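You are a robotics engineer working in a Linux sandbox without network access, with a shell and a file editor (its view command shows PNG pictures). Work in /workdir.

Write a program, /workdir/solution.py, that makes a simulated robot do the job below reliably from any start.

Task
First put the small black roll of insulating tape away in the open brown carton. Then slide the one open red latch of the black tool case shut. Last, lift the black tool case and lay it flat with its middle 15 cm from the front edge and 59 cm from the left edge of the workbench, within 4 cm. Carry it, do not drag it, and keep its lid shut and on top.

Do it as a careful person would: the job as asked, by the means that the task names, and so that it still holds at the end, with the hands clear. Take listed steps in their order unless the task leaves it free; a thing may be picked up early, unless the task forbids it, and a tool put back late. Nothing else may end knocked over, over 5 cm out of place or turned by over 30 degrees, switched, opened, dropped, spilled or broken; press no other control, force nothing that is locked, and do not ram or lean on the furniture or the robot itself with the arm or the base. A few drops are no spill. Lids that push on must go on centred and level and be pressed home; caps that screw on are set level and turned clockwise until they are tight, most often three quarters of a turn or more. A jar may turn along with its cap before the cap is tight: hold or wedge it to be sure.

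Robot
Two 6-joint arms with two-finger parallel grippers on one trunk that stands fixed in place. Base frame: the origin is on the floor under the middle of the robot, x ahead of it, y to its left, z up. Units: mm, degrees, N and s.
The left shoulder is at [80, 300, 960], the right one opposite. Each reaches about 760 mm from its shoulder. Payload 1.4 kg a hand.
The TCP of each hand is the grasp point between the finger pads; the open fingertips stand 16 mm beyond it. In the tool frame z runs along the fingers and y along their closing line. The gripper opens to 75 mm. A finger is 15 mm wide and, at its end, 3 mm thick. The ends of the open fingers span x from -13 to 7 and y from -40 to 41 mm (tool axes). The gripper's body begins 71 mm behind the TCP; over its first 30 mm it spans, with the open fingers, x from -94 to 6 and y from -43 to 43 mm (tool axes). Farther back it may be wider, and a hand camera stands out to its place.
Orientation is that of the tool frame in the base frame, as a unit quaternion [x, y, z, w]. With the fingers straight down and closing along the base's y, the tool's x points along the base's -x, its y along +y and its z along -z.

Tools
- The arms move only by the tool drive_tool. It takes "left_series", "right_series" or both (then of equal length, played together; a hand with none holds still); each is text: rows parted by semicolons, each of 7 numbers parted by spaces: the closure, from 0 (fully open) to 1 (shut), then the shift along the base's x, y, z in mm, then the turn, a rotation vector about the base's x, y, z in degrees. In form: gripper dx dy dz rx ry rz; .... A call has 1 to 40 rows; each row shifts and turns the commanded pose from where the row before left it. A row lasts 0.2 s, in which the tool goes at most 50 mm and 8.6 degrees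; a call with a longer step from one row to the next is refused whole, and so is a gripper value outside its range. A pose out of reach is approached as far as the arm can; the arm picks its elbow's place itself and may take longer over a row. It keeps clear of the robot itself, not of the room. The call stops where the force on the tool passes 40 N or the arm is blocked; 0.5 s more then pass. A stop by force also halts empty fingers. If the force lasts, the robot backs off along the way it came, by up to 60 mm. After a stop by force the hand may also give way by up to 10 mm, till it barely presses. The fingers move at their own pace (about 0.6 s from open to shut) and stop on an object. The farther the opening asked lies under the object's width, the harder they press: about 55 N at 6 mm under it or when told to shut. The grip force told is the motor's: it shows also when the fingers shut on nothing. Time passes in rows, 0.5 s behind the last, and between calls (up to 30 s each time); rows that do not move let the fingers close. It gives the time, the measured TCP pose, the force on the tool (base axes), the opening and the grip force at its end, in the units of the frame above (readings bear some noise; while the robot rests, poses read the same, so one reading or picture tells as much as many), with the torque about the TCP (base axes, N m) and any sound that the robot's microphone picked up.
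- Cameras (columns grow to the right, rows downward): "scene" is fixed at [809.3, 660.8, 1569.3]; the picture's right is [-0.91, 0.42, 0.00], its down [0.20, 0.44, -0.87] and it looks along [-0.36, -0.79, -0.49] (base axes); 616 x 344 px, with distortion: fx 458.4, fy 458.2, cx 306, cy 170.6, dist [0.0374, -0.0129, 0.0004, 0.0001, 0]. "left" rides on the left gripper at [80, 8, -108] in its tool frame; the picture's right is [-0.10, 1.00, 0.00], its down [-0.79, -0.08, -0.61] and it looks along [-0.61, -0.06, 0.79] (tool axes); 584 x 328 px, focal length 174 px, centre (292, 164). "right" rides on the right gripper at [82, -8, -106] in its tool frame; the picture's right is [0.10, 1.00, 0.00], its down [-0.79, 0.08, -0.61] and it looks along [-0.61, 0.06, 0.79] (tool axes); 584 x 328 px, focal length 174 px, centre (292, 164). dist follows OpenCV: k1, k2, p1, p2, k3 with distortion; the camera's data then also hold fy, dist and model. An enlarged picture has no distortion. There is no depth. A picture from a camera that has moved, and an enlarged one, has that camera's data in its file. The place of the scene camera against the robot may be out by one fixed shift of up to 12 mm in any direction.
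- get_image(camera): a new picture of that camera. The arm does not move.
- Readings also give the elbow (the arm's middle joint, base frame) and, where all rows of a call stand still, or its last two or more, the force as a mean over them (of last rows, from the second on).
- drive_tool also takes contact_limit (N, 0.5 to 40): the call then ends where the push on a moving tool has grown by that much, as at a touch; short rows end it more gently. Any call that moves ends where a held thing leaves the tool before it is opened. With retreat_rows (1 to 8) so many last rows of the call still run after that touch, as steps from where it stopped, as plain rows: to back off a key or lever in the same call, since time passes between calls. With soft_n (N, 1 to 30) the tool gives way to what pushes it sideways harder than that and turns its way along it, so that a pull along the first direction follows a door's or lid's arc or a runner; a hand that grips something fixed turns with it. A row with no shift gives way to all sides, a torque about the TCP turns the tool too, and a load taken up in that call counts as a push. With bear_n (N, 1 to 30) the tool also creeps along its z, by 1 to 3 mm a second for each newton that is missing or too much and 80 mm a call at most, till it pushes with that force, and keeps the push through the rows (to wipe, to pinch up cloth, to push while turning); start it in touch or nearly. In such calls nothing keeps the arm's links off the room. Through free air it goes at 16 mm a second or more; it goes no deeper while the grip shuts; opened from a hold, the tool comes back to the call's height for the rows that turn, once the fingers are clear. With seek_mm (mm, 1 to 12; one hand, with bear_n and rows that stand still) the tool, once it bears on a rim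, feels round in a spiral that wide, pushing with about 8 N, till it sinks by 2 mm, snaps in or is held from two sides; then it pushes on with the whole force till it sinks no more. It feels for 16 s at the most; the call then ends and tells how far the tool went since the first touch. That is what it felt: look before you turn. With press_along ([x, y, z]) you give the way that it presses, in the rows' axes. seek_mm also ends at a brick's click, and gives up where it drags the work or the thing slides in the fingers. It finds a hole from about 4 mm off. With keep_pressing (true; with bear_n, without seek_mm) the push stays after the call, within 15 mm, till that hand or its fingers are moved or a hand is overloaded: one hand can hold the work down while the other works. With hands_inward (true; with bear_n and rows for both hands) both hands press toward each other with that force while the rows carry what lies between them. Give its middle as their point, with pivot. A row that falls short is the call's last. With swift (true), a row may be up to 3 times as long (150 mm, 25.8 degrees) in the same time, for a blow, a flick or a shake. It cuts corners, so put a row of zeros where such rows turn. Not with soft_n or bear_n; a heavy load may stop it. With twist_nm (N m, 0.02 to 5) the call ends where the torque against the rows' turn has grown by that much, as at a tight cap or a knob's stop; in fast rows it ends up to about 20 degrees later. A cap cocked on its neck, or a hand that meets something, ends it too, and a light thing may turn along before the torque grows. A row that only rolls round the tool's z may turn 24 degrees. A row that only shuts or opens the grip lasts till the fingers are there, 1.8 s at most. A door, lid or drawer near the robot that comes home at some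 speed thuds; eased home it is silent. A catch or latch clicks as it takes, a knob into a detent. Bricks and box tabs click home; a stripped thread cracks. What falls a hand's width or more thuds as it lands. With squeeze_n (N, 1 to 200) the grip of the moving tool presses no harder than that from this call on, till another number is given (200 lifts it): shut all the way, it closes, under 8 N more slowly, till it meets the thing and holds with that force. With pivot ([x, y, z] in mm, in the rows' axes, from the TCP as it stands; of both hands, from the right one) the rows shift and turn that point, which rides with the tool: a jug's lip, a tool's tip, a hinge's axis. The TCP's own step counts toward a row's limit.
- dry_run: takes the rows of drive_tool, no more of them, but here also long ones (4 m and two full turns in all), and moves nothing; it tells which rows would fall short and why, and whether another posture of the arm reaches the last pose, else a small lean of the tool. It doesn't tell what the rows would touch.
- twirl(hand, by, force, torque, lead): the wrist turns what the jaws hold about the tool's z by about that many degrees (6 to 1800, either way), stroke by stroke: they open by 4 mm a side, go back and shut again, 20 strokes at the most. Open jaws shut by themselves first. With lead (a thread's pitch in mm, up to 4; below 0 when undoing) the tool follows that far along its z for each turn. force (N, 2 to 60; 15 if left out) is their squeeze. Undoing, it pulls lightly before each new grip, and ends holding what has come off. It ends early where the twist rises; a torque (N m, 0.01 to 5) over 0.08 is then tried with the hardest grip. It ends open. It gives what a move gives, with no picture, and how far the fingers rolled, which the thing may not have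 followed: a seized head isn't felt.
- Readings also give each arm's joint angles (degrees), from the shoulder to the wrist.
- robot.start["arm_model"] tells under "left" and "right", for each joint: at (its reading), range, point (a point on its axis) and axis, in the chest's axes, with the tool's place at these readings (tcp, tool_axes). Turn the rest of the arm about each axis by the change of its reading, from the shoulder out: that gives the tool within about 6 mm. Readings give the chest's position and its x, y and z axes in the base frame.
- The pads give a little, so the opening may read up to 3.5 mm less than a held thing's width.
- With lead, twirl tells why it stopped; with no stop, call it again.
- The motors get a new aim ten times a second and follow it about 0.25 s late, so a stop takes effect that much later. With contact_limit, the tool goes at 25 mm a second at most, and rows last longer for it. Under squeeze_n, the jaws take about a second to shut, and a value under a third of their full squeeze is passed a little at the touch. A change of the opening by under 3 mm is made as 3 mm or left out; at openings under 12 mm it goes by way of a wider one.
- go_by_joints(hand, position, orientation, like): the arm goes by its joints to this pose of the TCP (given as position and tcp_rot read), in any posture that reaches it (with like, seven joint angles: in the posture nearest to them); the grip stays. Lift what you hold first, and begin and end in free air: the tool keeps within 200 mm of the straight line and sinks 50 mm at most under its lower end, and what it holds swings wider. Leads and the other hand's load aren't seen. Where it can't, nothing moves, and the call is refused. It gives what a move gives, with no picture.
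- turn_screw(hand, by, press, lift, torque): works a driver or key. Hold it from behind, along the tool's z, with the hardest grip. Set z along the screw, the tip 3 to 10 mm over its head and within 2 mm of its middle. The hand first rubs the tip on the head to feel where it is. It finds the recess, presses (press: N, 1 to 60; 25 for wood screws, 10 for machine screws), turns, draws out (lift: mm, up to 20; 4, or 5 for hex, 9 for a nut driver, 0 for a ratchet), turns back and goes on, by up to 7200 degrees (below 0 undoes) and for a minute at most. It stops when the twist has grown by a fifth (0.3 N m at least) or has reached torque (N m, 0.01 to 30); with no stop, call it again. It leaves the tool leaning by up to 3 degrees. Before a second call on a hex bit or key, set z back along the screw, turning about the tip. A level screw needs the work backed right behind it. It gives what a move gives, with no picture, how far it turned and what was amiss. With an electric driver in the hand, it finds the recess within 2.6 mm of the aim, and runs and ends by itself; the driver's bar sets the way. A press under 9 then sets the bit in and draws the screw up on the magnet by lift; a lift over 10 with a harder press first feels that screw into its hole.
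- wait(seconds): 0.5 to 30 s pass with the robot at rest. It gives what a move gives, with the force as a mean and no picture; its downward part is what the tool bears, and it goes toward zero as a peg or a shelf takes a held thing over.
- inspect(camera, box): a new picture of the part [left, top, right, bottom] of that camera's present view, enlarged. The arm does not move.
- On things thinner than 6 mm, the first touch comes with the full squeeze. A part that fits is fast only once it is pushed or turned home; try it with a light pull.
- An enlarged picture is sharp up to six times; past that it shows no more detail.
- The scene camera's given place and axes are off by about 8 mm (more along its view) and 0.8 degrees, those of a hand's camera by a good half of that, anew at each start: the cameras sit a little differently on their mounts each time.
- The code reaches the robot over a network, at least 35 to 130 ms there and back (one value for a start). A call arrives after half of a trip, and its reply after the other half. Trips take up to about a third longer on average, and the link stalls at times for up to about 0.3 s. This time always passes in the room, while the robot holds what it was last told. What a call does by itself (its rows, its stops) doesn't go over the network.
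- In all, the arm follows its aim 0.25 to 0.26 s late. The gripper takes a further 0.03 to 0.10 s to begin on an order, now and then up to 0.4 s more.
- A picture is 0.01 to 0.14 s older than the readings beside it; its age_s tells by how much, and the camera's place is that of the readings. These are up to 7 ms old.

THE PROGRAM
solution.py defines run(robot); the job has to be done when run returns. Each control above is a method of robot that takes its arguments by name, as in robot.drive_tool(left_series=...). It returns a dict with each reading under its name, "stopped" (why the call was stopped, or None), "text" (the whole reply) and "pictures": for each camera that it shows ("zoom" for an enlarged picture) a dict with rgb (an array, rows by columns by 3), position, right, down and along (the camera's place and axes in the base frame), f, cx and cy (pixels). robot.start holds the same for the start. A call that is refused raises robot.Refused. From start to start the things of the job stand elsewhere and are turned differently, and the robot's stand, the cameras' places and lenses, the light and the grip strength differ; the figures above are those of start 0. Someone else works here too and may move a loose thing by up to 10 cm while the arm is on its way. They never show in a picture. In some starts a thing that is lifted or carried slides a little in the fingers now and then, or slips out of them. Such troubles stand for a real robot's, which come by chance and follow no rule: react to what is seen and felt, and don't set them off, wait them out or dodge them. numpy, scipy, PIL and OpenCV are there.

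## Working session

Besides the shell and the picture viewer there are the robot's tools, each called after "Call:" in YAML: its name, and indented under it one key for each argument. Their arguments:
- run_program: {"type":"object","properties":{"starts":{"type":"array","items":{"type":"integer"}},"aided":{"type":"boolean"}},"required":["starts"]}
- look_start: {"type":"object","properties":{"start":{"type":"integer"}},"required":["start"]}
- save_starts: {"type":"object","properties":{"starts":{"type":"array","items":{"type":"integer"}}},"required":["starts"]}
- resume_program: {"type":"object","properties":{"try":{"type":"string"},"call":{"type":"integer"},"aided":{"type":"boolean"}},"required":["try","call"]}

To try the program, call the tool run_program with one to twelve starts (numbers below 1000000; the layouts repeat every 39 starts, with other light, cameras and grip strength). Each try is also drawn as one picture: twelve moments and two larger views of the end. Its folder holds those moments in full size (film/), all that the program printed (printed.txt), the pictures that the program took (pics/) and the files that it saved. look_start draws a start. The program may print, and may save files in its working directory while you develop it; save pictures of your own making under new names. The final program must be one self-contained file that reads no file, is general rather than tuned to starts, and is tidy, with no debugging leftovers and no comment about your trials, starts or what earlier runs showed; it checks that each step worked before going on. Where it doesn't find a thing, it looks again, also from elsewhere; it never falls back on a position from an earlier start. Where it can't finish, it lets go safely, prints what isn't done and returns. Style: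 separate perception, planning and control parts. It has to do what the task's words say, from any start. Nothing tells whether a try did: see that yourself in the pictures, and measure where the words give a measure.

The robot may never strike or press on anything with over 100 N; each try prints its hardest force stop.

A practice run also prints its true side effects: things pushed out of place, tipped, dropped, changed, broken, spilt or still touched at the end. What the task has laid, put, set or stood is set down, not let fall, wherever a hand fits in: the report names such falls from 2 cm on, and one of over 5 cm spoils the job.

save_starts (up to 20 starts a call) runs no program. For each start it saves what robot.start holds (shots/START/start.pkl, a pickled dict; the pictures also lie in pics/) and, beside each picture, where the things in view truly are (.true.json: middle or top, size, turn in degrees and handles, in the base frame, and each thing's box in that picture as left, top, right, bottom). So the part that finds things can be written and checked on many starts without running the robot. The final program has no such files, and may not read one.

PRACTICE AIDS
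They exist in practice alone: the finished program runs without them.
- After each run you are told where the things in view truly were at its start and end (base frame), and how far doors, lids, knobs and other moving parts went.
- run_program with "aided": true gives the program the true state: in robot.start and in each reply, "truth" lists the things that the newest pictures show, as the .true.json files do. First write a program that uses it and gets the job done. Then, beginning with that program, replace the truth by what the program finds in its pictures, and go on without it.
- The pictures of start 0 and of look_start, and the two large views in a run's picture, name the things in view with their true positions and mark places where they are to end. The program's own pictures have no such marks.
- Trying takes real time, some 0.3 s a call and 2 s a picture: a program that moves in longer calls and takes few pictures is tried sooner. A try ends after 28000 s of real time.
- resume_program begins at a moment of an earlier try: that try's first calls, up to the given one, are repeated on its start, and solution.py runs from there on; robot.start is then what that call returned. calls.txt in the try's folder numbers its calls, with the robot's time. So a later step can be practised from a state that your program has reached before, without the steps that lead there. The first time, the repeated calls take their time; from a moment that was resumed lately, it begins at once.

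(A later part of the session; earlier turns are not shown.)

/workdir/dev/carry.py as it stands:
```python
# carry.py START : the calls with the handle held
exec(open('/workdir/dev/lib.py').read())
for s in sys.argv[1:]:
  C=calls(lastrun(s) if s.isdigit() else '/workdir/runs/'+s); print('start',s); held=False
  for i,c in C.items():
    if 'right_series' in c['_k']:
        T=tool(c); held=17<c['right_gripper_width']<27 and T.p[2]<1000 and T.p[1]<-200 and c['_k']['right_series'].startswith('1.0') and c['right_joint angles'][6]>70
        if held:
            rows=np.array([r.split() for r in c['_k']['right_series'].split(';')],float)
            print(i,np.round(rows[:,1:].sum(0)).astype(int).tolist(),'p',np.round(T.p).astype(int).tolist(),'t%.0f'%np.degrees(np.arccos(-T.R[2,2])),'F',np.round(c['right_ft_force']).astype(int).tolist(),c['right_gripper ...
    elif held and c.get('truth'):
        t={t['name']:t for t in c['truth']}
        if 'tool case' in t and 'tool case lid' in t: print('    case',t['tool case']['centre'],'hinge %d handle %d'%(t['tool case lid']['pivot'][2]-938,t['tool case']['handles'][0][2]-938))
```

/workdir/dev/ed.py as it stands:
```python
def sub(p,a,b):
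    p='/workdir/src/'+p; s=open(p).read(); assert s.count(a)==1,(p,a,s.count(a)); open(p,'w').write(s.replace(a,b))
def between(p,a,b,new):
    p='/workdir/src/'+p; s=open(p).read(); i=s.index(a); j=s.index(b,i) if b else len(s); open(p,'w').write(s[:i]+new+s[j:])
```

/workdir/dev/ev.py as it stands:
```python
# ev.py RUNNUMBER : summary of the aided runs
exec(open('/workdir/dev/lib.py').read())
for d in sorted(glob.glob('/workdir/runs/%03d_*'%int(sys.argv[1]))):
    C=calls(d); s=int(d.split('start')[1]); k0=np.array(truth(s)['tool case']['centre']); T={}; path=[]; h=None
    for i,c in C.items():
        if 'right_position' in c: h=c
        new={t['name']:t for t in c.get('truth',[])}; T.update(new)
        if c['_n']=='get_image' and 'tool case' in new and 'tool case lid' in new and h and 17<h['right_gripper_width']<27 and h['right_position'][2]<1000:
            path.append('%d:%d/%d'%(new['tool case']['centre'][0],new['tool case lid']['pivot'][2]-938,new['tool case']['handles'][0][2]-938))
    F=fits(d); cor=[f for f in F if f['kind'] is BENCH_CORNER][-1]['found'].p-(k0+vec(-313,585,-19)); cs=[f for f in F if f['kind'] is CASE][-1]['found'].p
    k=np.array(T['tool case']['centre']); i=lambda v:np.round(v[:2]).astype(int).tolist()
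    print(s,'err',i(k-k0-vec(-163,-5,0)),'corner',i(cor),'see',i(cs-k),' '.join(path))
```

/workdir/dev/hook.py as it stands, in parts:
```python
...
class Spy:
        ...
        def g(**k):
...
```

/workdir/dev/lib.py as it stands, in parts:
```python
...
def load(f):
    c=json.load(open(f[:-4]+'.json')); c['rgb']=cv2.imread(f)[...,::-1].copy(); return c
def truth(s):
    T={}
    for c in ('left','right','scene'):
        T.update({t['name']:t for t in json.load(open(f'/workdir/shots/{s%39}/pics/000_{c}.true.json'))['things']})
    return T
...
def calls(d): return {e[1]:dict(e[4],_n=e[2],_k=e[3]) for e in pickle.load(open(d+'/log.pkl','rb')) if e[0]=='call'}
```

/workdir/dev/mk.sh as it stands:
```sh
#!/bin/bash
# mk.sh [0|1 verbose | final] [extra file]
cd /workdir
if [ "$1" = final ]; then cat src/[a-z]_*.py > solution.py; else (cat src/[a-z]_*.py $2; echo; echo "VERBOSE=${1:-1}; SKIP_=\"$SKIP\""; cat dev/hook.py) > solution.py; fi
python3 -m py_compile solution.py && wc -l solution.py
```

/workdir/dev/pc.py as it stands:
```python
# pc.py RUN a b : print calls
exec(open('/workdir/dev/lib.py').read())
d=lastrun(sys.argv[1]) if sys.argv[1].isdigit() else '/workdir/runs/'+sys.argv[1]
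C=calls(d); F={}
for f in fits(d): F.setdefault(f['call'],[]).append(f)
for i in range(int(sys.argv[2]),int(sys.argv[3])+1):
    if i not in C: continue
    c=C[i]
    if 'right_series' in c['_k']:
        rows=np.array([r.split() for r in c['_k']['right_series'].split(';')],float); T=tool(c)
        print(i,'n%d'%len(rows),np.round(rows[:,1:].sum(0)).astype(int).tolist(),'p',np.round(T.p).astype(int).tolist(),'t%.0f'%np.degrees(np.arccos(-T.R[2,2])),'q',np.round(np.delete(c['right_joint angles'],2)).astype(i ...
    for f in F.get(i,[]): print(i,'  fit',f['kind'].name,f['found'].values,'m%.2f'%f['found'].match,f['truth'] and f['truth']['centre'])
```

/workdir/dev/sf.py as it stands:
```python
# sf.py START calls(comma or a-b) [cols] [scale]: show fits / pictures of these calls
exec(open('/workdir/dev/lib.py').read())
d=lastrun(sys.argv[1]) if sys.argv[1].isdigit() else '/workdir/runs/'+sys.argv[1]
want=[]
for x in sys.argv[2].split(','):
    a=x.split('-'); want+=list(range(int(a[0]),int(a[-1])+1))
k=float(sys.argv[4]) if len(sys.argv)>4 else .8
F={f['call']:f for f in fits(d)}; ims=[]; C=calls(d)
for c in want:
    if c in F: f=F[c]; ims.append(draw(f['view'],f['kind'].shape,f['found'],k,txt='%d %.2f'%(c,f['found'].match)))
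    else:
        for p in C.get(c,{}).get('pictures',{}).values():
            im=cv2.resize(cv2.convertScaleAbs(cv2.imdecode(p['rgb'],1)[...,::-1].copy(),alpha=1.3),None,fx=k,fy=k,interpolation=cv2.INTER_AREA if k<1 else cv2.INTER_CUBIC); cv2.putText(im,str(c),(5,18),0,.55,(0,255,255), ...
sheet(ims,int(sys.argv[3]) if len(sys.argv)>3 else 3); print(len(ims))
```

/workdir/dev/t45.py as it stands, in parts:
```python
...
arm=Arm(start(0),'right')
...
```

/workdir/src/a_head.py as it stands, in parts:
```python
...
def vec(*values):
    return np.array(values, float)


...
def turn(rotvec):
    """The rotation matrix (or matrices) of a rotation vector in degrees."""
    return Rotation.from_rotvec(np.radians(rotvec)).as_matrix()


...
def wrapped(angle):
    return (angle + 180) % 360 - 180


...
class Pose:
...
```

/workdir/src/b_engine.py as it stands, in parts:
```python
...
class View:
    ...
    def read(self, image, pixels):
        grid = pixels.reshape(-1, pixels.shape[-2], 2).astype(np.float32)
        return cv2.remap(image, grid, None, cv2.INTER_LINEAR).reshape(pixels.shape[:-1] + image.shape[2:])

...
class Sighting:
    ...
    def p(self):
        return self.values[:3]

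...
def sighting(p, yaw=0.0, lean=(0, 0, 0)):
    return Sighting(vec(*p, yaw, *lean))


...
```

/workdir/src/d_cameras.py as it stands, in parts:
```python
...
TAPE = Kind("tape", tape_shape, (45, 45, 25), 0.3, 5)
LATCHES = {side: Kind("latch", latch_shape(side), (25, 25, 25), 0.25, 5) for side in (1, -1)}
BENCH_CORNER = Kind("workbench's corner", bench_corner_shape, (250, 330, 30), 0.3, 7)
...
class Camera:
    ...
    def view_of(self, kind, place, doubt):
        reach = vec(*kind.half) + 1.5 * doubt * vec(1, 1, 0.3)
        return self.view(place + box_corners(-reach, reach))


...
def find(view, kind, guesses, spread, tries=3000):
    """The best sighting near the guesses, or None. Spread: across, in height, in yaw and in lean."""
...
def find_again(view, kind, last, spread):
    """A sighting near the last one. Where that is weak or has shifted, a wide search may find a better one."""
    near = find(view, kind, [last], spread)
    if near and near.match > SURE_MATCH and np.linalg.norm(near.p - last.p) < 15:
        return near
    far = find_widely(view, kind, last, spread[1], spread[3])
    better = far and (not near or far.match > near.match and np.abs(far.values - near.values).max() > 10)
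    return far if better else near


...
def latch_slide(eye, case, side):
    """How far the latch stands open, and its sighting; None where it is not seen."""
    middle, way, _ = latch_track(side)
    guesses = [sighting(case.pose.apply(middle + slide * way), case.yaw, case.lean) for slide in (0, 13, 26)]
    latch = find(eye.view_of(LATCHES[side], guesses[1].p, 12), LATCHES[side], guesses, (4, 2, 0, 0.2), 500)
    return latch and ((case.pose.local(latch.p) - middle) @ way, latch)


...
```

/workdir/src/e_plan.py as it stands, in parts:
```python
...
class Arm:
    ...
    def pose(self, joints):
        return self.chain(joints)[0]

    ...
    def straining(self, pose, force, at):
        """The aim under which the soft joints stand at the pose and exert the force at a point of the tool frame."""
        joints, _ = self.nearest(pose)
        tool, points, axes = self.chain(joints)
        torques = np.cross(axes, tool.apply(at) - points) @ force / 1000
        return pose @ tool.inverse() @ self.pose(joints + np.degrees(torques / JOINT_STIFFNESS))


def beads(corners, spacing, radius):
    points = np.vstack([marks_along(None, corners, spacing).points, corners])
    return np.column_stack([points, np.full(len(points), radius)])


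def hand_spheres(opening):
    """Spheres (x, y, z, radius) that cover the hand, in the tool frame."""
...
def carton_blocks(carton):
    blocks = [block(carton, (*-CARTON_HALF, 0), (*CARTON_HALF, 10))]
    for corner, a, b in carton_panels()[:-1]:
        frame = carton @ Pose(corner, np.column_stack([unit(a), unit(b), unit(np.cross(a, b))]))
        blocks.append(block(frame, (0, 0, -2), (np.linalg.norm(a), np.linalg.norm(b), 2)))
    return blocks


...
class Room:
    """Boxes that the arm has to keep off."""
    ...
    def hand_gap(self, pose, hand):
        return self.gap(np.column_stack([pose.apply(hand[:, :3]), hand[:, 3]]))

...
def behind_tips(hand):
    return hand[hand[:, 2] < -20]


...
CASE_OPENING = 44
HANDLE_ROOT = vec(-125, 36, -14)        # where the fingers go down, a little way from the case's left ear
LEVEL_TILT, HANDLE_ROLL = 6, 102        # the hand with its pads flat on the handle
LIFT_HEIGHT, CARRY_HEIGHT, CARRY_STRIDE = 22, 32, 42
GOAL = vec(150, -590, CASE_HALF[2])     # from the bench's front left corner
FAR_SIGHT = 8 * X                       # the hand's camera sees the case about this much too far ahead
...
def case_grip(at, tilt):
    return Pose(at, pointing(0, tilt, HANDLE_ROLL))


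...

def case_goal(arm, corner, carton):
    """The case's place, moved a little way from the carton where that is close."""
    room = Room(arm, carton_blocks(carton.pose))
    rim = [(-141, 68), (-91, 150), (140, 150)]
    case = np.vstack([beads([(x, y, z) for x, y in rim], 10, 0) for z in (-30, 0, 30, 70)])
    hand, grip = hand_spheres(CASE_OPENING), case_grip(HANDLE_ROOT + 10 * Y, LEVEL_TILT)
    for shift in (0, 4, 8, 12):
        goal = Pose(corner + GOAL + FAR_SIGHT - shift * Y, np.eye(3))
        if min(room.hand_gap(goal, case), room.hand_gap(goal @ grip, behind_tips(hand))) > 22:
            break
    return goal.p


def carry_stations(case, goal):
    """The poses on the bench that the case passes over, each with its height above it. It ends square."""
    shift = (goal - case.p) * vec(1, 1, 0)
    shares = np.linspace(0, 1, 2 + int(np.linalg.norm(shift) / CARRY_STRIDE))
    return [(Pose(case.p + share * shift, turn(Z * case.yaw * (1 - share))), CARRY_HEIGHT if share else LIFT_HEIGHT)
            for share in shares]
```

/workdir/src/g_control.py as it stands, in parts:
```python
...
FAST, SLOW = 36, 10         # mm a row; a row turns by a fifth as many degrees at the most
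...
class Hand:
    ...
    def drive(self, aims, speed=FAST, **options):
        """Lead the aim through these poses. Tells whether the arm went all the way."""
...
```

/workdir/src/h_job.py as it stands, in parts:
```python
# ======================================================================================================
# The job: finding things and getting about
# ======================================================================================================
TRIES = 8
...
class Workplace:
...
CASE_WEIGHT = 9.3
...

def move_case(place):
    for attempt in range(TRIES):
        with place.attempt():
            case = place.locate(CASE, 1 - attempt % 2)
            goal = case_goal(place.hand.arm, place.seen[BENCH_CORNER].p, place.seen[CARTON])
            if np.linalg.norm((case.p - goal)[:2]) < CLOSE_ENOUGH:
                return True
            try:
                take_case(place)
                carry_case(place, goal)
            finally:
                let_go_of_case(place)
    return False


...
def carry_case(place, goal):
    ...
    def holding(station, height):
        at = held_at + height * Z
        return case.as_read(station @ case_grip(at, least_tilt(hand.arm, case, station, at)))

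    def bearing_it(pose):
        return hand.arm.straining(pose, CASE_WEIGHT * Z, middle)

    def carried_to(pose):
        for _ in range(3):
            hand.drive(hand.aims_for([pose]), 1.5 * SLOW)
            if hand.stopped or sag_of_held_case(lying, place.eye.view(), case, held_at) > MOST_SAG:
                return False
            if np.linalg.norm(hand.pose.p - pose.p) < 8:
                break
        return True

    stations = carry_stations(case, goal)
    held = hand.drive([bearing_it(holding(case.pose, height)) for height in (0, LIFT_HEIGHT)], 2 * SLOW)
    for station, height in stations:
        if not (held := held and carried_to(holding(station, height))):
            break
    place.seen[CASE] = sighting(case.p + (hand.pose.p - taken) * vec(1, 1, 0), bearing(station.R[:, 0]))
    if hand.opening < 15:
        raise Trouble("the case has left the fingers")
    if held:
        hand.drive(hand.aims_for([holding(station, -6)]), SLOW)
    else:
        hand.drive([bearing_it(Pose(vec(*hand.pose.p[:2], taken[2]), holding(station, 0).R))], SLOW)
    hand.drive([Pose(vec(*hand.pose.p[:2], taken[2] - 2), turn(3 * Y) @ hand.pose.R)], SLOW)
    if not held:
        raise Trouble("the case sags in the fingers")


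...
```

```bash
cd /workdir; python3 dev/ev.py 44; python3 dev/pc.py 58 62 92; python3 dev/carry.py 73
```

```text
46 err [-11, 11] corner [-9, 1] see [10, -2] 609:4/-1 612:26/17 583:38/27 546:35/30 537:3/-1 535:18/14 512:53/36 507:43/32 477:42/33 442:44/33
58 err [163, 5] corner [5, -2] see [6, -11] 
67 err [-7, -20] corner [-2, -2] see [7, 4] 710:16/-2 712:55/27 675:36/29 627:41/36 630:41/33 588:36/32 549:41/34
70 err [0, 1] corner [13, -5] see [9, 3] 661:4/-1 661:29/23 628:25/22 587:42/34 547:46/37 510:45/34
73 err [-5, 3] corner [-4, 6] see [8, -4] 662:6/-1 677:-1/13 679:4/-1 681:18/11 685:25/13 649:44/33 634:6/-1 635:27/19 627:4/-1 632:33/23 600:33/27 587:-6/48 609:5/-1 610:23/17 581:37/29 534:40/32 497:38/30
75 err [-15, 4] corner [-12, 8] see [4, 4] 661:4/-1 669:0/18 672:4/-1 675:21/14 643:41/34 600:42/34 565:42/34 526:43/35 492:43/34
76 err [-15, 3] corner [-11, 6] see [9, -4] 661:8/-1 658:27/19 631:32/24 593:42/33 556:42/31 524:45/34 491:44/32
84 err [20, 3] corner [7, -2] see [7, 0] 725:6/-2 725:36/20 685:23/34 640:25/40 639:20/34 599:19/35 556:22/38
62   fit carton [ 473.  -109.5  901.6  263.3    1.9   -0.5   -1.1] m0.41 [471.0, -106.0, 934.0]
63 n3 [-2, 3, -30, -3, 3, 2] p [468, -96, 958] t27 q [32, 38, 58, 82, 117, 106] F [-9, -6, -4] w 13.0  
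64 n1 [1, -1, 2, 0, 0, 0] p [469, -96, 959] t28 q [32, 38, 58, 82, 118, 106] F [-4, -4, -3] w 13.0  
65 n4 [0, 0, 0, 0, 0, 0] p [469, -97, 959] t28 q [31, 38, 58, 82, 118, 106] F [1, -1, 0] w 23.0  
66 n9 [-7, -10, 76, 10, -5, 4] p [464, -105, 1029] t25 q [28, 28, 59, 80, 111, 99] F [6, 5, 4] w 23.0  
67 n7 [40, -1, 123, 26, -14, 8] p [503, -106, 1148] t37 q [17, 24, 48, 72, 85, 89] F [-6, 0, -7] w 23.0  
68   fit carton [ 464.4 -109.5  907.8  263.     3.4   -0.9   -0.2] m0.31 [471.0, -106.0, 934.0]
68   fit carton [ 469.7 -111.3  905.4  262.2    3.9    0.3    0.3] m0.30 [471.0, -106.0, 934.0]
69 n18 [-5, -230, -19, -55, -7, 48] p [497, -334, 1134] t33 q [-5, 33, 27, 87, 88, 0] F [4, -1, 4] w 23.0  
70   fit tool case [ 669.8 -342.3  931.6   -3.     1.4    1.2   -0.4] m0.27 [663.0, -335.0, 919.0]
70   fit tool case [ 669.5 -345.9  931.6   -4.     1.5    1.1    0.7] m0.27 [663.0, -335.0, 919.0]
71   fit latch [ 569.4 -204.8  931.9   -3.     1.5    1.2   -0.4] m0.37 [561.0, -208.0, 938.0]
72   fit latch [ 545.1 -444.5  929.9   -3.     1.5    1.1   -0.4] m0.39 [561.0, -208.0, 938.0]
73 n4 [0, 0, 0, 0, 0, 0] p [498, -335, 1133] t34 q [-5, 32, 27, 87, 88, 0] F [3, 0, 2] w 0.0  
74 n40 [42, 145, -144, -1, -30, 51] p [541, -194, 989] t59 q [6, 13, 106, 7, 62, -32] F [5, 0, 1] w 0.0  
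75   fit latch [ 551.8 -207.3  935.5   -2.7    1.8    1.5    2. ] m0.26 [561.0, -208.0, 938.0]
76 n4 [-7, -6, -31, 1, 0, 3] p [533, -196, 968] t61 q [4, 13, 112, 1, 57, -34] F [1, 0, 2] w 0.0  
77 n2 [1, -3, -10, -1, 1, 0] p [532, -198, 957] t60 q [4, 14, 112, 1, 57, -34] F [-7, 0, 0] w 0.0  
78   fit latch [ 554.6 -209.3  933.8   -2.6    1.9    1.5    2.1] m0.18 [561.0, -208.0, 938.0]
79 n3 [8, 4, 32, -1, 0, -4] p [540, -197, 977] t58 q [5, 14, 106, 7, 61, -32] F [-1, -1, -2] w 0.0  
80 n1 [1, 3, 12, 0, -1, 0] p [540, -194, 988] t59 q [6, 13, 105, 8, 62, -32] F [2, 0, -2] w 0.0  
81 n35 [-44, -141, 141, 1, 28, -51] p [497, -331, 1140] t36 q [-4, 29, 32, 83, 91, 0] F [0, 1, -1] w 0.0  
82 n1 [-1, -4, -11, 1, 2, 0] p [497, -337, 1128] t34 q [-5, 29, 34, 83, 90, 0] F [0, 0, 0] w 0.0  
83   fit tool case [ 670.1 -342.2  931.2   -3.4    1.4    1.    -0.3] m0.28 [663.0, -335.0, 919.0]
83   fit tool case [ 670.3 -345.3  930.8   -4.2    1.5    1.     0.6] m0.27 [663.0, -335.0, 919.0]
84   fit latch [ 570.7 -204.4  931.5   -3.4    1.4    1.1   -0.2] m0.35 [561.0, -208.0, 938.0]
85 n4 [0, 0, 0, 0, 0, 0] p [497, -337, 1128] t34 q [-5, 29, 34, 83, 90, 0] F [1, 0, 0] w 0.0  
86 n37 [45, 148, -139, 0, -30, 52] p [542, -192, 982] t59 q [6, 14, 106, 5, 62, -30] F [5, 0, 1] w 0.0  
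87 n1 [-1, 3, 7, 0, -1, 1] p [541, -189, 988] t60 q [6, 13, 106, 6, 62, -31] F [2, -1, -1] w 0.0  
88   fit latch [ 553.4 -206.7  934.8   -3.2    2.2    2.1    1.8] m0.28 [561.0, -208.0, 938.0]
89 n4 [-6, -10, -30, 1, 1, 2] p [535, -195, 970] t61 q [4, 13, 110, 2, 57, -34] F [1, 1, 3] w 0.0  
90 n2 [0, -3, -13, 0, 1, -1] p [534, -197, 957] t60 q [4, 14, 111, 1, 57, -34] F [0, 0, 1] w 0.0  
91   fit latch [ 555.  -209.2  934.1   -2.9    2.2    2.     2.2] m0.21 [561.0, -208.0, 938.0]
92 n3 [7, 8, 31, -1, 0, -3] p [540, -192, 973] t59 q [6, 14, 108, 4, 61, -31] F [-2, 0, -3] w 0.0  
start 73
102 [0, 0, 0, 0, 0, 0] p [547, -334, 917] t5 F [0, -4, 1] 23.4 
103 [0, 0, 0, 0, 0, 0] p [544, -332, 917] t5 F [5, -5, 3] 20.5 
    case [662.0, -384.0, 921.0] hinge 6 handle -1
105 [36, -17, 80, -1, -14, 0] p [559, -337, 956] t10 F [-6, 2, -4] 22.3 
106 [-11, 4, -15, 1, 4, 1] p [558, -338, 955] t9 F [-14, 2, -5] 22.3 
    case [677.0, -384.0, 925.0] hinge -1 handle 13
108 [23, -9, -6, -2, -4, -1] p [565, -340, 950] t10 F [4, 0, 0] 22.3 
109 [-31, 1, -59, 0, 12, -1] p [563, -340, 940] t9 F [6, -2, 11] 21.6 
123 [0, 0, 0, 0, 0, 0] p [566, -334, 918] t5 F [1, -3, 1] 23.8 
124 [0, 0, 0, 0, 0, 0] p [562, -332, 917] t5 F [3, -3, 2] 20.2 
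    case [679.0, -384.0, 920.0] hinge 4 handle -1
126 [36, -17, 83, -2, -15, 0] p [563, -332, 944] t6 F [-8, 2, -11] 20.2 
127 [4, -1, -3, 0, -1, 0] p [564, -333, 933] t6 F [9, -1, -6] 20.2 
    case [681.0, -379.0, 933.0] hinge 18 handle 11
129 [3, -1, 8, 0, -1, 0] p [568, -334, 936] t7 F [9, -1, -8] 20.2 
    case [685.0, -379.0, 938.0] hinge 25 handle 13
131 [-38, -2, 15, 0, 1, 0] p [533, -336, 956] t6 F [-2, 1, -11] 20.2 
    case [649.0, -382.0, 958.0] hinge 44 handle 33
144 [0, 0, 0, 0, 0, 0] p [521, -331, 918] t6 F [0, -3, 1] 23.8 
145 [0, 0, 0, 0, 0, 0] p [518, -329, 917] t5 F [2, -3, 2] 20.2 
    case [634.0, -386.0, 921.0] hinge 6 handle -1
147 [38, -18, 78, -1, -14, 0] p [517, -330, 939] t5 F [10, -1, -6] 20.2 
148 [6, 0, 2, 0, -1, 0] p [519, -329, 941] t6 F [-10, 3, -13] 20.2 
    case [635.0, -377.0, 942.0] hinge 27 handle 19
164 [0, 0, 0, 0, 0, 0] p [516, -324, 918] t5 F [3, -4, 2] 23.8 
165 [0, 0, 0, 0, 0, 0] p [514, -322, 917] t4 F [3, -4, 3] 20.2 
    case [627.0, -384.0, 920.0] hinge 4 handle -1
167 [39, -18, 76, -2, -14, 1] p [511, -324, 934] t4 F [-3, 1, -12] 20.2 
168 [7, 0, 6, 0, -2, 0] p [518, -324, 944] t6 F [-10, 1, -13] 20.2 
    case [632.0, -376.0, 946.0] hinge 33 handle 23
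170 [-34, -6, 6, 0, 0, 1] p [486, -329, 949] t5 F [13, -2, -6] 20.2 
    case [600.0, -381.0, 949.0] hinge 33 handle 27
172 [-36, -6, 1, -1, -1, 1] p [473, -339, 990] t16 F [1, -1, 0] 24.1 
    case [587.0, -385.0, 941.0] hinge -6 handle 48
174 [23, -5, -43, 0, 2, -1] p [494, -342, 957] t15 F [-8, 0, -2] 23.0 
175 [-20, 2, -49, 1, 7, 0] p [491, -343, 942] t13 F [-3, -1, 11] 22.0 
190 [0, 0, 0, 0, 0, 0] p [494, -334, 918] t5 F [3, -3, 2] 23.0 
191 [0, 0, 0, 0, 0, 0] p [493, -333, 917] t5 F [6, -4, 2] 20.2 
    case [609.0, -389.0, 921.0] hinge 5 handle -1
193 [38, -17, 73, -1, -14, 1] p [490, -334, 936] t4 F [0, 0, -12] 20.2 
194 [6, 0, 4, 0, -2, 1] p [494, -332, 938] t5 F [-11, 3, -13] 20.2 
    case [610.0, -381.0, 939.0] hinge 23 handle 17
196 [-36, -5, 12, 0, -1, 1] p [463, -338, 954] t6 F [9, -2, -6] 20.5 
    case [581.0, -383.0, 952.0] hinge 37 handle 29
198 [-44, -4, -4, -1, 0, 0] p [417, -340, 956] t6 F [10, -2, -6] 20.5 
    case [534.0, -384.0, 955.0] hinge 40 handle 32
200 [-36, -6, -6, 0, 0, 0] p [380, -345, 954] t6 F [1, 1, -10] 20.5 
    case [497.0, -389.0, 953.0] hinge 38 handle 30
202 [1, 0, -42, 0, 0, 0] p [380, -346, 924] t8 F [3, 0, -3] 20.5 
203 [-45, 6, -40, 2, 16, -1] p [373, -348, 919] t4 F [-2, 3, 2] 20.2 
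```

```bash
cd /workdir; python3 - <<'E'
exec(open('/workdir/dev/lib.py').read())
for d in sorted(glob.glob('/workdir/runs/04[1-4]_*')):
    C=calls(d); pr=open(d+'/printed.txt').read(); g=[]; tw=[]
    for i,c in C.items():
        if 'right_series' in c['_k']:
            if c['_k'].get('squeeze_n')==200 and 17<c['right_gripper_width']<27 and c['_k']['right_series'].startswith('1.0'): g.append((c['right_grasp_force'],c['right_gripper_width']))
            if 7<c['right_gripper_width']<17: tw.append(c['right_gripper_width'])
    print(d.split('/')[-1],g,'sags',pr.count('sags'),'left',pr.count('has left'),'tape w',sorted(set(tw)))
E
python3 dev/sf.py 58 71,75,78,88,91,104 3 .8
```

```text
041_start28 [] sags 0 left 0 tape w []
042_start28 [] sags 0 left 0 tape w []
043_start10 [(58.9, 20.1), (58.2, 20.1)] sags 1 left 0 tape w [11.5]
043_start2 [(56.6, 20.4)] sags 0 left 0 tape w [12.0]
043_start3 [(53.4, 20.4)] sags 0 left 0 tape w [12.2]
043_start4 [(52.2, 20.5), (52.8, 20.5)] sags 1 left 0 tape w [11.4, 11.7]
043_start5 [(51.6, 20.4), (51.8, 20.4)] sags 1 left 0 tape w [11.8, 12.4]
043_start6 [(49.1, 21.2)] sags 0 left 0 tape w [11.5, 11.9, 12.2, 12.6]
043_start8 [(52.8, 21.0), (53.6, 20.5)] sags 0 left 0 tape w [12.0, 12.2]
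043_start9 [(53.0, 20.1)] sags 0 left 0 tape w [12.1]
044_start46 [(60.1, 20.1), (59.7, 20.1)] sags 1 left 0 tape w [11.9, 12.0]
044_start58 [] sags 0 left 0 tape w [13.0, 13.1]
044_start67 [(54.3, 20.8)] sags 0 left 0 tape w [11.0, 11.2, 11.5]
044_start70 [(57.3, 20.6)] sags 0 left 0 tape w [11.5, 11.8, 12.3, 12.5]
044_start73 [(58.0, 20.5), (58.9, 20.2), (58.8, 20.2), (58.0, 20.2), (58.9, 20.2)] sags 2 left 2 tape w [11.5, 12.6]
044_start75 [(51.3, 20.5), (51.4, 20.4)] sags 1 left 0 tape w [11.9, 12.2, 12.3]
044_start76 [(54.5, 20.2)] sags 0 left 0 tape w [12.8, 13.0]
044_start84 [(49.2, 23.2)] sags 0 left 0 tape w [11.2, 12.0]
5
```

View /workdir/pics/a.png

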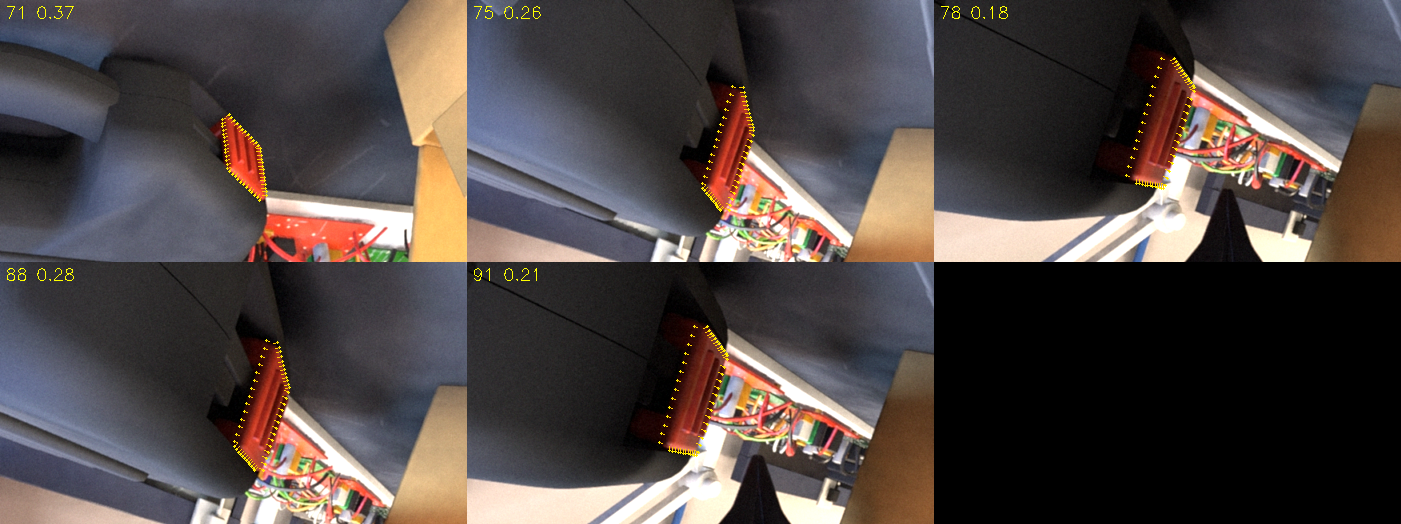

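```bash
cd /workdir; cat dev/t45.py; python3 - <<'E'
exec(open('/workdir/dev/lib.py').read())
np.set_printoptions(precision=2)
M={}
for d in sorted(glob.glob('/workdir/runs/04[0-4]_*')):
    for e in pickle.load(open(d+'/log.pkl','rb')):
        if e[0]=='fit': M.setdefault((e[2],e[5][0],len(e[4])>1),[]).append(e[7])
for k,v in sorted(M.items()): print(k,len(v),np.sort(v)[:7],np.percentile(v,[25,50,90]))
for s in (19,37,7):
    T=truth(s); print({k:(T[k]['centre'],T[k]['size'],T[k]['yaw']) for k in T if 'flux' in k or k=='tool case'})
E
```

```text
exec(open('/workdir/dev/lib.py').read())
arm=Arm(start(0),'right')
for s in range(39):
    T=truth(s); c=T['small carton']; k=vec(*T['tool case']['centre']); corner=k+vec(-313,585,-19); carton=sighting((*c['centre'][:2],900),c['yaw'])
    g=case_goal(arm,corner,carton); room=Room(arm,carton_blocks(carton.pose))
    case = np.vstack([beads([(x, y, z) for x, y in [(-141, 68), (-91, 150), (140, 150)]], 10, 0) for z in (-30, 0, 30, 70)]); P=Pose(corner+GOAL,np.eye(3))
    gap=room.hand_gap(P,case),room.hand_gap(P@case_grip(HANDLE_ROOT + 10 * Y, LEVEL_TILT),behind_tips(hand_spheres(44)))
    if min(gap)<40: print(s,(g-corner-GOAL)[1],np.round(gap))
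('carton', 3, False) 17 [0.21 0.24 0.36 0.37 0.4  0.41 0.41] [0.4  0.41 0.49]
('carton', 4, False) 17 [0.18 0.23 0.29 0.34 0.36 0.36 0.37] [0.36 0.4  0.43]
('carton', 12, False) 20 [0.15 0.18 0.19 0.22 0.24 0.33 0.33] [0.31 0.36 0.44]
('carton', 20, True) 48 [0.13 0.19 0.2  0.21 0.21 0.23 0.24] [0.29 0.34 0.46]
('carton', 22, False) 42 [0.24 0.24 0.27 0.28 0.29 0.3  0.31] [0.33 0.36 0.4 ]
('latch', 3, False) 24 [0.18 0.2  0.21 0.21 0.22 0.22 0.23] [0.23 0.41 0.48]
('latch', 4, True) 56 [0.35 0.35 0.35 0.35 0.36 0.36 0.36] [0.39 0.43 0.58]
('latch', 9, False) 25 [0.23 0.26 0.27 0.27 0.28 0.29 0.3 ] [0.3  0.46 0.51]
('tape', 4, False) 48 [0.03 0.11 0.34 0.37 0.37 0.4  0.41] [0.43 0.47 0.52]
('tape', 10, False) 51 [0.1  0.1  0.27 0.37 0.39 0.41 0.42] [0.45 0.49 0.53]
('tape', 60, True) 52 [0.52 0.53 0.53 0.53 0.54 0.54 0.54] [0.55 0.56 0.6 ]
('tool case', 4, False) 25 [0.32 0.32 0.33 0.33 0.33 0.33 0.33] [0.33 0.35 0.37]
('tool case', 10, False) 25 [0.34 0.35 0.35 0.36 0.36 0.36 0.37] [0.37 0.39 0.42]
('tool case', 22, False) 99 [0.18 0.19 0.19 0.19 0.19 0.2  0.22] [0.26 0.3  0.49]
('tool case', 35, True) 56 [0.15 0.17 0.2  0.2  0.21 0.22 0.22] [0.24 0.27 0.32]
('tool case', 45, True) 19 [0.42 0.43 0.43 0.44 0.45 0.47 0.48] [0.46 0.48 0.52]
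("workbench's corner", 22, True) 16 [0.38 0.39 0.41 0.41 0.44 0.48 0.51] [0.43 0.52 0.58]
("workbench's corner", 60, False) 16 [0.18 0.23 0.26 0.27 0.29 0.3  0.38] [0.29 0.4  0.51]
{'tool case': ([663.0, -335.0, 919.0], [300.0, 279.0, 38.0], -90.0), 'flux pen': ([641.0, -551.0, 910.0], [21.0, 24.0, 77.0], 138.0), 'flux pen cap': ([636.0, -583.0, 910.0], [20.0, 20.0, 29.0], 99.0)}
{'tool case': ([663.0, -385.0, 919.0], [300.0, 279.0, 38.0], -90.0), 'flux pen': ([641.0, -601.0, 910.0], [21.0, 24.0, 77.0], 138.0)}
{'tool case': ([613.0, -435.0, 919.0], [300.0, 279.0, 38.0], -90.0), 'flux pen': ([591.0, -651.0, 910.0], [21.0, 24.0, 77.0], 138.0), 'flux pen cap': ([586.0, -683.0, 910.0], [20.0, 20.0, 29.0], 99.0)}
```

```bash
cd /workdir; python3 dev/t45.py; python3 dev/pc.py 67 95 132 | grep -v '^[0-9]* n4 \[0, 0, 0' | cut -c1-150; python3 dev/sf.py 67 122,124,126,130,131,132 3 .8
```

```text
7 0.0 [25. 65.]
19 0.0 [28. 62.]
28 -8.0 [14. 70.]
32 0.0 [35. 64.]
34 -12.0 [22. 13.]
37 -12.0 [3. 1.]
95   fit latch [ 594.6 -227.7  930.     2.1   -1.3   -0.5    0.2] m0.58 [600.0, -231.0, 938.0]
96 n19 [97, -9, 60, 64, -17, -68] p [628, -335, 1173] t50 q [-9, 41, 21, 67, 87, 91] F [3, 0, 2] w 0.0  
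97   fit tool case [ 719.6 -337.8  926.7    1.6   -1.8    1.1   -0.4] m0.53 [714.0, -336.0, 919.0]
99 n20 [-47, 29, -171, 4, 27, -1] p [580, -310, 999] t22 q [-6, 36, 57, 65, 88, 94] F [5, -1, 3] w 43.8  
100 n1 [0, 5, 8, 0, -1, 0] p [580, -305, 1005] t23 q [-6, 36, 57, 65, 89, 95] F [-5, -1, -3] w 43.8  
101   fit tool case [ 718.4 -327.6  930.2    1.4   -2.2    0.8    0.4] m0.36 [714.0, -336.0, 919.0]
102 n3 [3, 10, -24, -1, 4, 0] p [582, -295, 994] t20 q [-4, 39, 53, 68, 90, 96] F [-8, 0, -2] w 43.8  
103 n2 [1, 0, -12, 0, 2, 0] p [583, -294, 982] t18 q [-4, 41, 51, 69, 90, 96] F [-4, 0, -1] w 43.8  
104   fit tool case [ 717.8 -327.3  930.4    1.2   -2.4    0.9    0.1] m0.34 [714.0, -336.0, 919.0]
105 n7 [9, 1, -66, -1, 10, -1] p [594, -295, 918] t9 q [-4, 60, 30, 82, 92, 97] F [-5, -1, 0] w 43.8  
106 n1 [-2, 1, -1, 0, 0, 0] p [594, -295, 918] t8 q [-4, 60, 29, 83, 92, 97] F [7, -1, 3] w 43.8  
107 n1 [-1, 1, -2, 0, 0, 0] p [593, -294, 918] t9 q [-4, 58, 32, 81, 92, 97] F [2, -1, 3] w 43.8  
108 n1 [-1, 1, -1, 0, 0, 0] p [593, -294, 918] t9 q [-4, 58, 34, 80, 92, 97] F [6, -2, 4] w 43.8  
109 n3 [-1, 28, 0, 0, 0, 0] p [593, -290, 918] t10 q [-2, 57, 35, 80, 95, 99] F [0, -6, 5] w 43.8  
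113 n7 [42, -28, 98, 0, -18, 0] p [587, -283, 928] t8 q [-3, 59, 29, 85, 91, 97] F [10, 0, -9] w 20.5  
114 n2 [6, -7, 12, -1, -3, 0] p [593, -289, 948] t10 q [-3, 60, 23, 87, 91, 96] F [-12, 2, -12] w 20.5  
116 n3 [-40, -6, 2, -1, 5, -1] p [557, -297, 951] t6 q [-4, 49, 42, 83, 92, 97] F [14, 0, -7] w 20.5  
118 n3 [-44, -2, 0, 0, 1, -1] p [510, -299, 958] t6 q [-5, 34, 65, 76, 92, 97] F [18, -1, -4] w 20.5  
120 n1 [3, 0, -8, 0, 0, 0] p [512, -299, 954] t6 q [-5, 34, 66, 74, 92, 97] F [5, 0, -8] w 20.5  
122 n3 [-40, -4, -4, 0, 1, 0] p [471, -304, 953] t5 q [-6, 25, 80, 70, 92, 96] F [9, -1, -8] w 20.5  
124 n3 [-39, -4, -3, 0, 0, 0] p [432, -308, 955] t6 q [-7, 16, 92, 66, 92, 94] F [8, 0, -7] w 20.5  
126 n5 [0, 0, -43, 0, 0, 0] p [428, -308, 919] t6 q [-7, 16, 101, 58, 92, 94] F [4, 0, -5] w 20.5  
127 n10 [-49, 6, -48, 2, 18, 0] p [423, -308, 918] t4 q [-7, 18, 98, 62, 92, 94] F [-3, 0, 2] w 20.2  
129 n8 [-14, -7, 95, 0, -15, 0] p [417, -314, 1007] t18 q [-10, 1, 100, 60, 90, 92] F [0, 2, 0] w 44.2  
130 n1 [-9, 0, 6, 0, 1, 1] p [406, -314, 1009] t17 q [-10, 0, 100, 63, 90, 92] F [-1, 0, -3] w 44.2  
131 n20 [-6, -32, 125, -38, -8, 86] p [399, -349, 1141] t30 q [-9, 8, 60, 82, 89, -1] F [-3, 0, -4] w 44.2  
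132   fit tool case [ 549.8 -355.6  932.9    0.3   -1.5    1.3    0.3] m0.35 [543.0, -360.0, 919.0]
1
```

View /workdir/runs/044_start67/film.png

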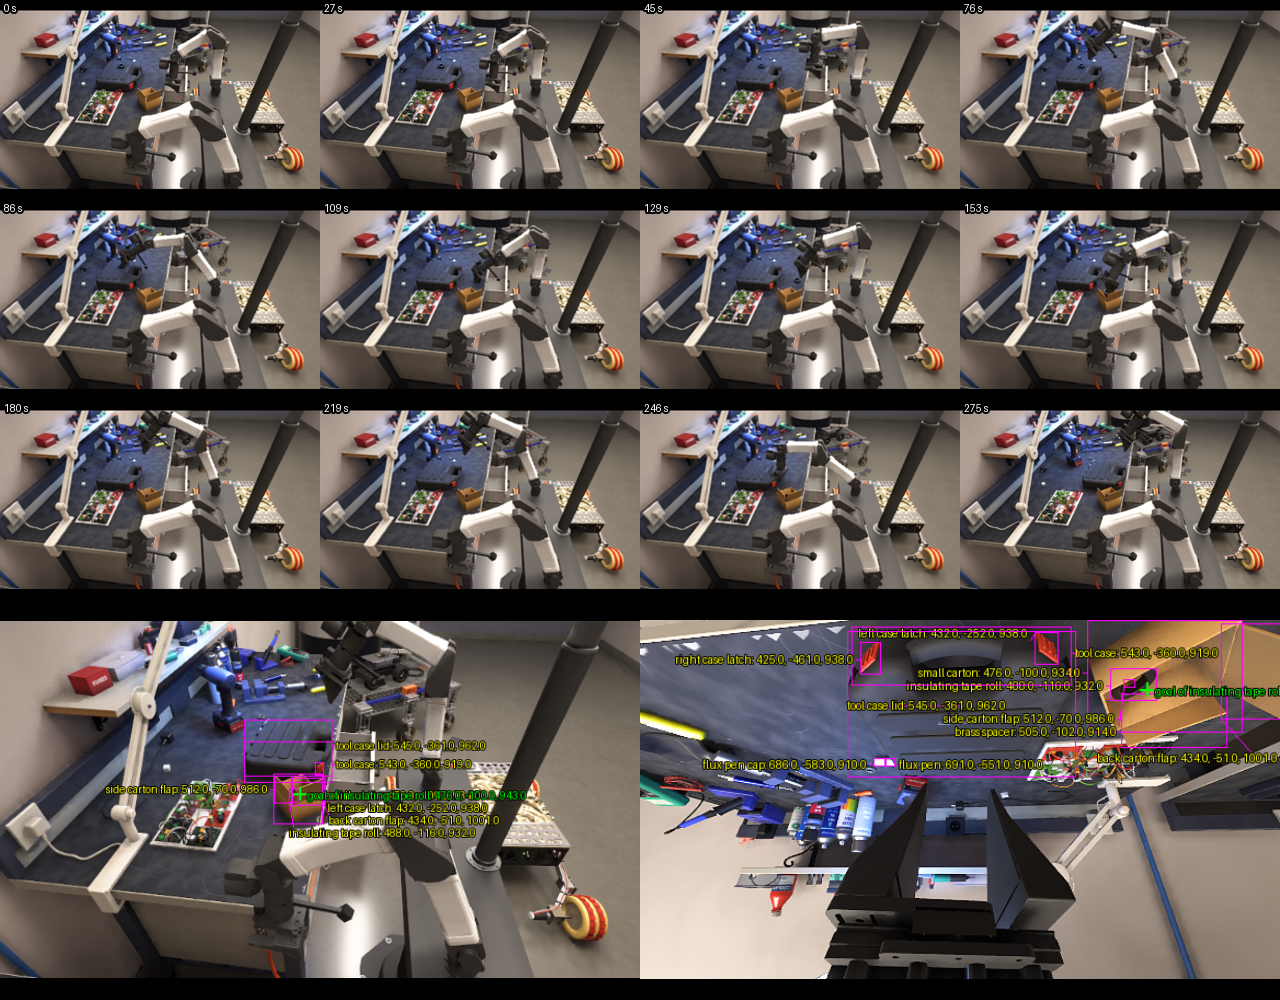

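```bash
cd /workdir; python3 - <<'E'
exec(open('/workdir/dev/ed.py').read())
sub('d_cameras.py','(25, 25, 25), 0.25, 5) for side','(25, 25, 25), 0.12, 5) for side')
sub('d_cameras.py','''    latch = find(eye.view_of(LATCHES[side], guesses[1].p, 12), LATCHES[side], guesses, (4, 2, 0, 0.2), 500)
''','''    kind = replace(LATCHES[side], least_match=0.25)
    latch = find(eye.view_of(kind, guesses[1].p, 12), kind, guesses, (4, 2, 0, 0.2), 500)
''')
sub('d_cameras.py','far.match > near.match and np.abs','far.match > near.match + 0.02 and np.abs')
between('e_plan.py','def case_goal','# ======================================================================================================\n# Control' if 0 else '','''def case_goal(arm, corner, carton):
    """The case's place; moved and turned a little away from the carton where that is close."""
    room = Room(arm, carton_blocks(carton.pose))
    rim = [(-141, 68), (-91, 150), (140, 150)]
    case = np.vstack([beads([(x, y, z) for x, y in rim], 10, 0) for z in (-30, 0, 30, 70)])
    hand, grip = hand_spheres(CASE_OPENING), case_grip(HANDLE_ROOT + 10 * Y, LEVEL_TILT)
    for shift in (0, 4, 8, 12):
        goal = sighting(corner + GOAL + FAR_SIGHT - shift * Y, shift / 2)
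        if min(room.hand_gap(goal.pose, case), room.hand_gap(goal.pose @ grip, behind_tips(hand))) > 25:
            break
    return goal


def carry_stations(case, goal):
    """The poses on the bench that the case passes over, each with its height above it."""
    shift, swing = (goal.p - case.p) * vec(1, 1, 0), wrapped(goal.yaw - case.yaw)
    shares = np.linspace(0, 1, 2 + int(np.linalg.norm(shift) / CARRY_STRIDE))
    return [(sighting(case.p + share * shift, case.yaw + share * swing).pose, CARRY_HEIGHT if share else LIFT_HEIGHT)
            for share in shares]


''')
sub('h_job.py','np.linalg.norm((case.p - goal)[:2])','np.linalg.norm((case.p - goal.p)[:2])')
sub('h_job.py','''    else:
        hand.drive([bearing_it(Pose(vec(*hand.pose.p[:2], taken[2]), holding(station, 0).R))], SLOW)
''','')
sub('h_job.py','''    def bearing_it(pose):
        return hand.arm.straining(pose, CASE_WEIGHT * Z, middle)

''','')
sub('h_job.py','''    held = hand.drive([bearing_it(holding(case.pose, height)) for height in (0, LIFT_HEIGHT)], 2 * SLOW)
''','''    lift = [hand.arm.straining(holding(case.pose, height), CASE_WEIGHT * Z, middle) for height in (0, LIFT_HEIGHT)]
    held = hand.drive(lift, 2 * SLOW)
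''')
sub('h_job.py','''    hand.drive([Pose(vec(*hand.pose.p[:2], taken[2] - 2), turn(3 * Y) @ hand.pose.R)], SLOW)
''','''    hand.drive([Pose(vec(*hand.pose.p[:2], taken[2] - 2), turn(3 * Y) @ holding(station, 0).R)], SLOW)
''')
sub('h_job.py','''def move_case(place):
    for attempt in range(TRIES):''','''def move_case(place):
    for attempt in range(2 * TRIES):''')
E
sed -i 's/(g-corner-GOAL)\[1\]/(g.p-corner-GOAL)[1]/; s/P=Pose(corner+GOAL,np.eye(3))/P=g.pose.shifted(-FAR_SIGHT)/' dev/t45.py; python3 dev/t45.py; python3 dev/carry.py 46 75 84 | cut -c1-110
```

```text
7 0.0 [25. 65.]
19 0.0 [28. 62.]
28 -8.0 [27. 82.]
32 0.0 [35. 64.]
34 -8.0 [34. 32.]
37 -12.0 [16. 29.]
start 46
102 [0, 0, 0, 0, 0, 0] p [497, -384, 916] t6 F [0, -3, 0] 23.7 
103 [0, 0, 0, 0, 0, 0] p [492, -379, 915] t4 F [2, -5, 2] 20.1 
    case [609.0, -432.0, 920.0] hinge 4 handle -1
105 [36, -21, 72, -2, -14, 0] p [491, -383, 936] t4 F [0, 0, -10] 20.1 
106 [6, 1, 2, 1, -2, 0] p [495, -382, 937] t5 F [6, 0, -8] 20.1 
    case [612.0, -430.0, 940.0] hinge 26 handle 17
108 [-32, -2, 12, 0, -1, 0] p [466, -383, 947] t5 F [9, -2, -6] 20.1 
    case [583.0, -432.0, 951.0] hinge 38 handle 27
110 [-37, -2, 1, 0, 0, 1] p [428, -385, 954] t5 F [8, -2, -7] 20.6 
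    case [546.0, -429.0, 952.0] hinge 35 handle 30
112 [-4, -2, -47, 0, 3, -1] p [424, -386, 927] t5 F [3, 0, -2] 20.5 
113 [-44, 8, -43, 2, 16, 0] p [419, -387, 918] t3 F [-5, 2, 0] 20.2 
128 [0, 0, 0, 0, 0, 0] p [422, -380, 915] t5 F [1, -5, 1] 23.5 
129 [0, 0, 0, 0, 0, 0] p [419, -378, 915] t5 F [-1, -4, 1] 20.1 
    case [537.0, -429.0, 920.0] hinge 3 handle -1
131 [35, -22, 62, -2, -13, 0] p [414, -379, 930] t3 F [-3, 1, -12] 20.2 
132 [7, 1, 8, 0, -2, 0] p [417, -378, 934] t4 F [-6, 2, -13] 20.2 
    case [535.0, -423.0, 935.0] hinge 18 handle 14
134 [-29, -5, 15, 0, -1, 0] p [395, -384, 955] t6 F [7, -2, -8] 20.2 
    case [512.0, -430.0, 963.0] hinge 53 handle 36
136 [-6, 2, -7, 0, 2, 0] p [388, -381, 951] t5 F [-2, 0, -11] 20.2 
    case [507.0, -427.0, 957.0] hinge 43 handle 32
138 [-32, -5, -3, 0, 0, 0] p [359, -385, 952] t5 F [1, 0, -9] 20.2 
    case [477.0, -430.0, 957.0] hinge 42 handle 33
140 [-34, -5, -4, 0, 0, 1] p [323, -389, 952] t5 F [8, -3, -7] 20.2 
    case [442.0, -433.0, 957.0] hinge 44 handle 33
142 [2, -1, -42, 0, 0, 1] p [321, -389, 918] t6 F [0, 0, -5] 20.2 
143 [-46, 11, -32, 3, 16, -1] p [314, -391, 916] t4 F [-1, 2, 1] 20.1 
start 75
139 [0, 0, 0, 0, 0, 0] p [543, -333, 916] t7 F [4, -4, 5] 24.6 
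140 [0, 0, 0, 0, 0, 0] p [540, -329, 916] t6 F [4, -5, 4] 20.5 
    case [661.0, -383.0, 920.0] hinge 4 handle -1
142 [39, -23, 85, -1, -14, 0] p [549, -336, 954] t8 F [-15, 2, -12] 22.8 
143 [-6, 2, -14, 1, 3, 0] p [548, -336, 954] t8 F [-13, 2, -9] 22.4 
    case [669.0, -384.0, 928.0] hinge 0 handle 18
145 [14, -6, -8, -1, -3, 0] p [557, -340, 944] t10 F [8, -1, 1] 22.3 
146 [-29, 0, -57, -1, 12, 0] p [555, -339, 933] t8 F [-9, 0, 2] 21.9 
162 [0, 0, 0, 0, 0, 0] p [558, -330, 916] t7 F [-2, -3, 0] 24.6 
163 [0, 0, 0, 0, 0, 0] p [553, -326, 915] t5 F [-1, -4, 2] 20.4 
    case [672.0, -383.0, 920.0] hinge 4 handle -1
165 [39, -20, 87, -1, -15, 0] p [552, -327, 935] t4 F [9, -1, -8] 20.4 
166 [8, -3, 5, 0, -2, 0] p [557, -329, 935] t5 F [-10, 2, -13] 20.4 
    case [675.0, -381.0, 937.0] hinge 21 handle 14
168 [-35, -2, 14, 0, 0, 0] p [525, -331, 954] t6 F [13, -2, -4] 20.3 
    case [643.0, -383.0, 956.0] hinge 41 handle 34
170 [-40, -1, -5, 0, 0, 0] p [482, -331, 954] t6 F [13, -2, -6] 20.4 
    case [600.0, -384.0, 956.0] hinge 42 handle 34
172 [-34, -2, -5, 0, 0, -1] p [448, -333, 954] t6 F [11, -2, -6] 20.4 
    case [565.0, -387.0, 957.0] hinge 42 handle 34
174 [-37, -1, -5, 0, 0, 0] p [408, -335, 954] t6 F [9, -1, -6] 20.4 
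    case [526.0, -388.0, 957.0] hinge 43 handle 35
176 [-34, -1, -5, 0, 0, 0] p [375, -334, 953] t6 F [6, 0, -6] 20.4 
    case [492.0, -387.0, 957.0] hinge 43 handle 34
178 [-1, -2, -42, 0, 0, 0] p [370, -334, 918] t6 F [-1, 0, -8] 20.4 
179 [-50, 10, -40, 2, 17, -1] p [365, -335, 917] t4 F [-5, 1, 1] 20.3 
start 84
146 [0, 0, 0, 0, 0, 0] p [605, -293, 919] t11 F [-5, -3, -2] 23.2 
    case [725.0, -338.0, 921.0] hinge 6 handle -2
148 [39, -18, 100, -1, -18, 0] p [600, -295, 934] t11 F [-7, 0, -13] 22.8 
149 [7, 0, 10, 0, -2, 0] p [607, -295, 946] t13 F [-9, 0, -11] 22.8 
    case [725.0, -337.0, 947.0] hinge 36 handle 20
151 [-42, 1, 8, 0, 6, -1] p [568, -293, 959] t8 F [16, -1, -5] 22.8 
    case [685.0, -338.0, 948.0] hinge 23 handle 34
153 [-44, 0, -5, 0, 1, 0] p [523, -292, 963] t7 F [11, -1, -6] 22.8 
    case [640.0, -336.0, 951.0] hinge 25 handle 40
155 [1, -1, -10, 0, 0, 0] p [522, -292, 957] t7 F [10, -2, -6] 22.8 
    case [639.0, -336.0, 946.0] hinge 20 handle 34
157 [-40, 0, -4, 0, 0, 0] p [482, -293, 958] t6 F [13, 0, -4] 22.8 
    case [599.0, -338.0, 946.0] hinge 19 handle 35
159 [-41, 2, -4, 0, 0, -1] p [440, -290, 960] t6 F [8, 0, -7] 22.8 
    case [556.0, -336.0, 949.0] hinge 22 handle 38
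161 [1, -1, -45, 0, 0, 0] p [455, -294, 928] t12 F [9, -1, -4] 21.2 
162 [-31, 2, -48, 0, 14, 0] p [452, -294, 921] t9 F [-5, 1, 1] 20.8 
```

```bash
cd /workdir; dev/mk.sh 0
```

```text
1731 solution.py
```

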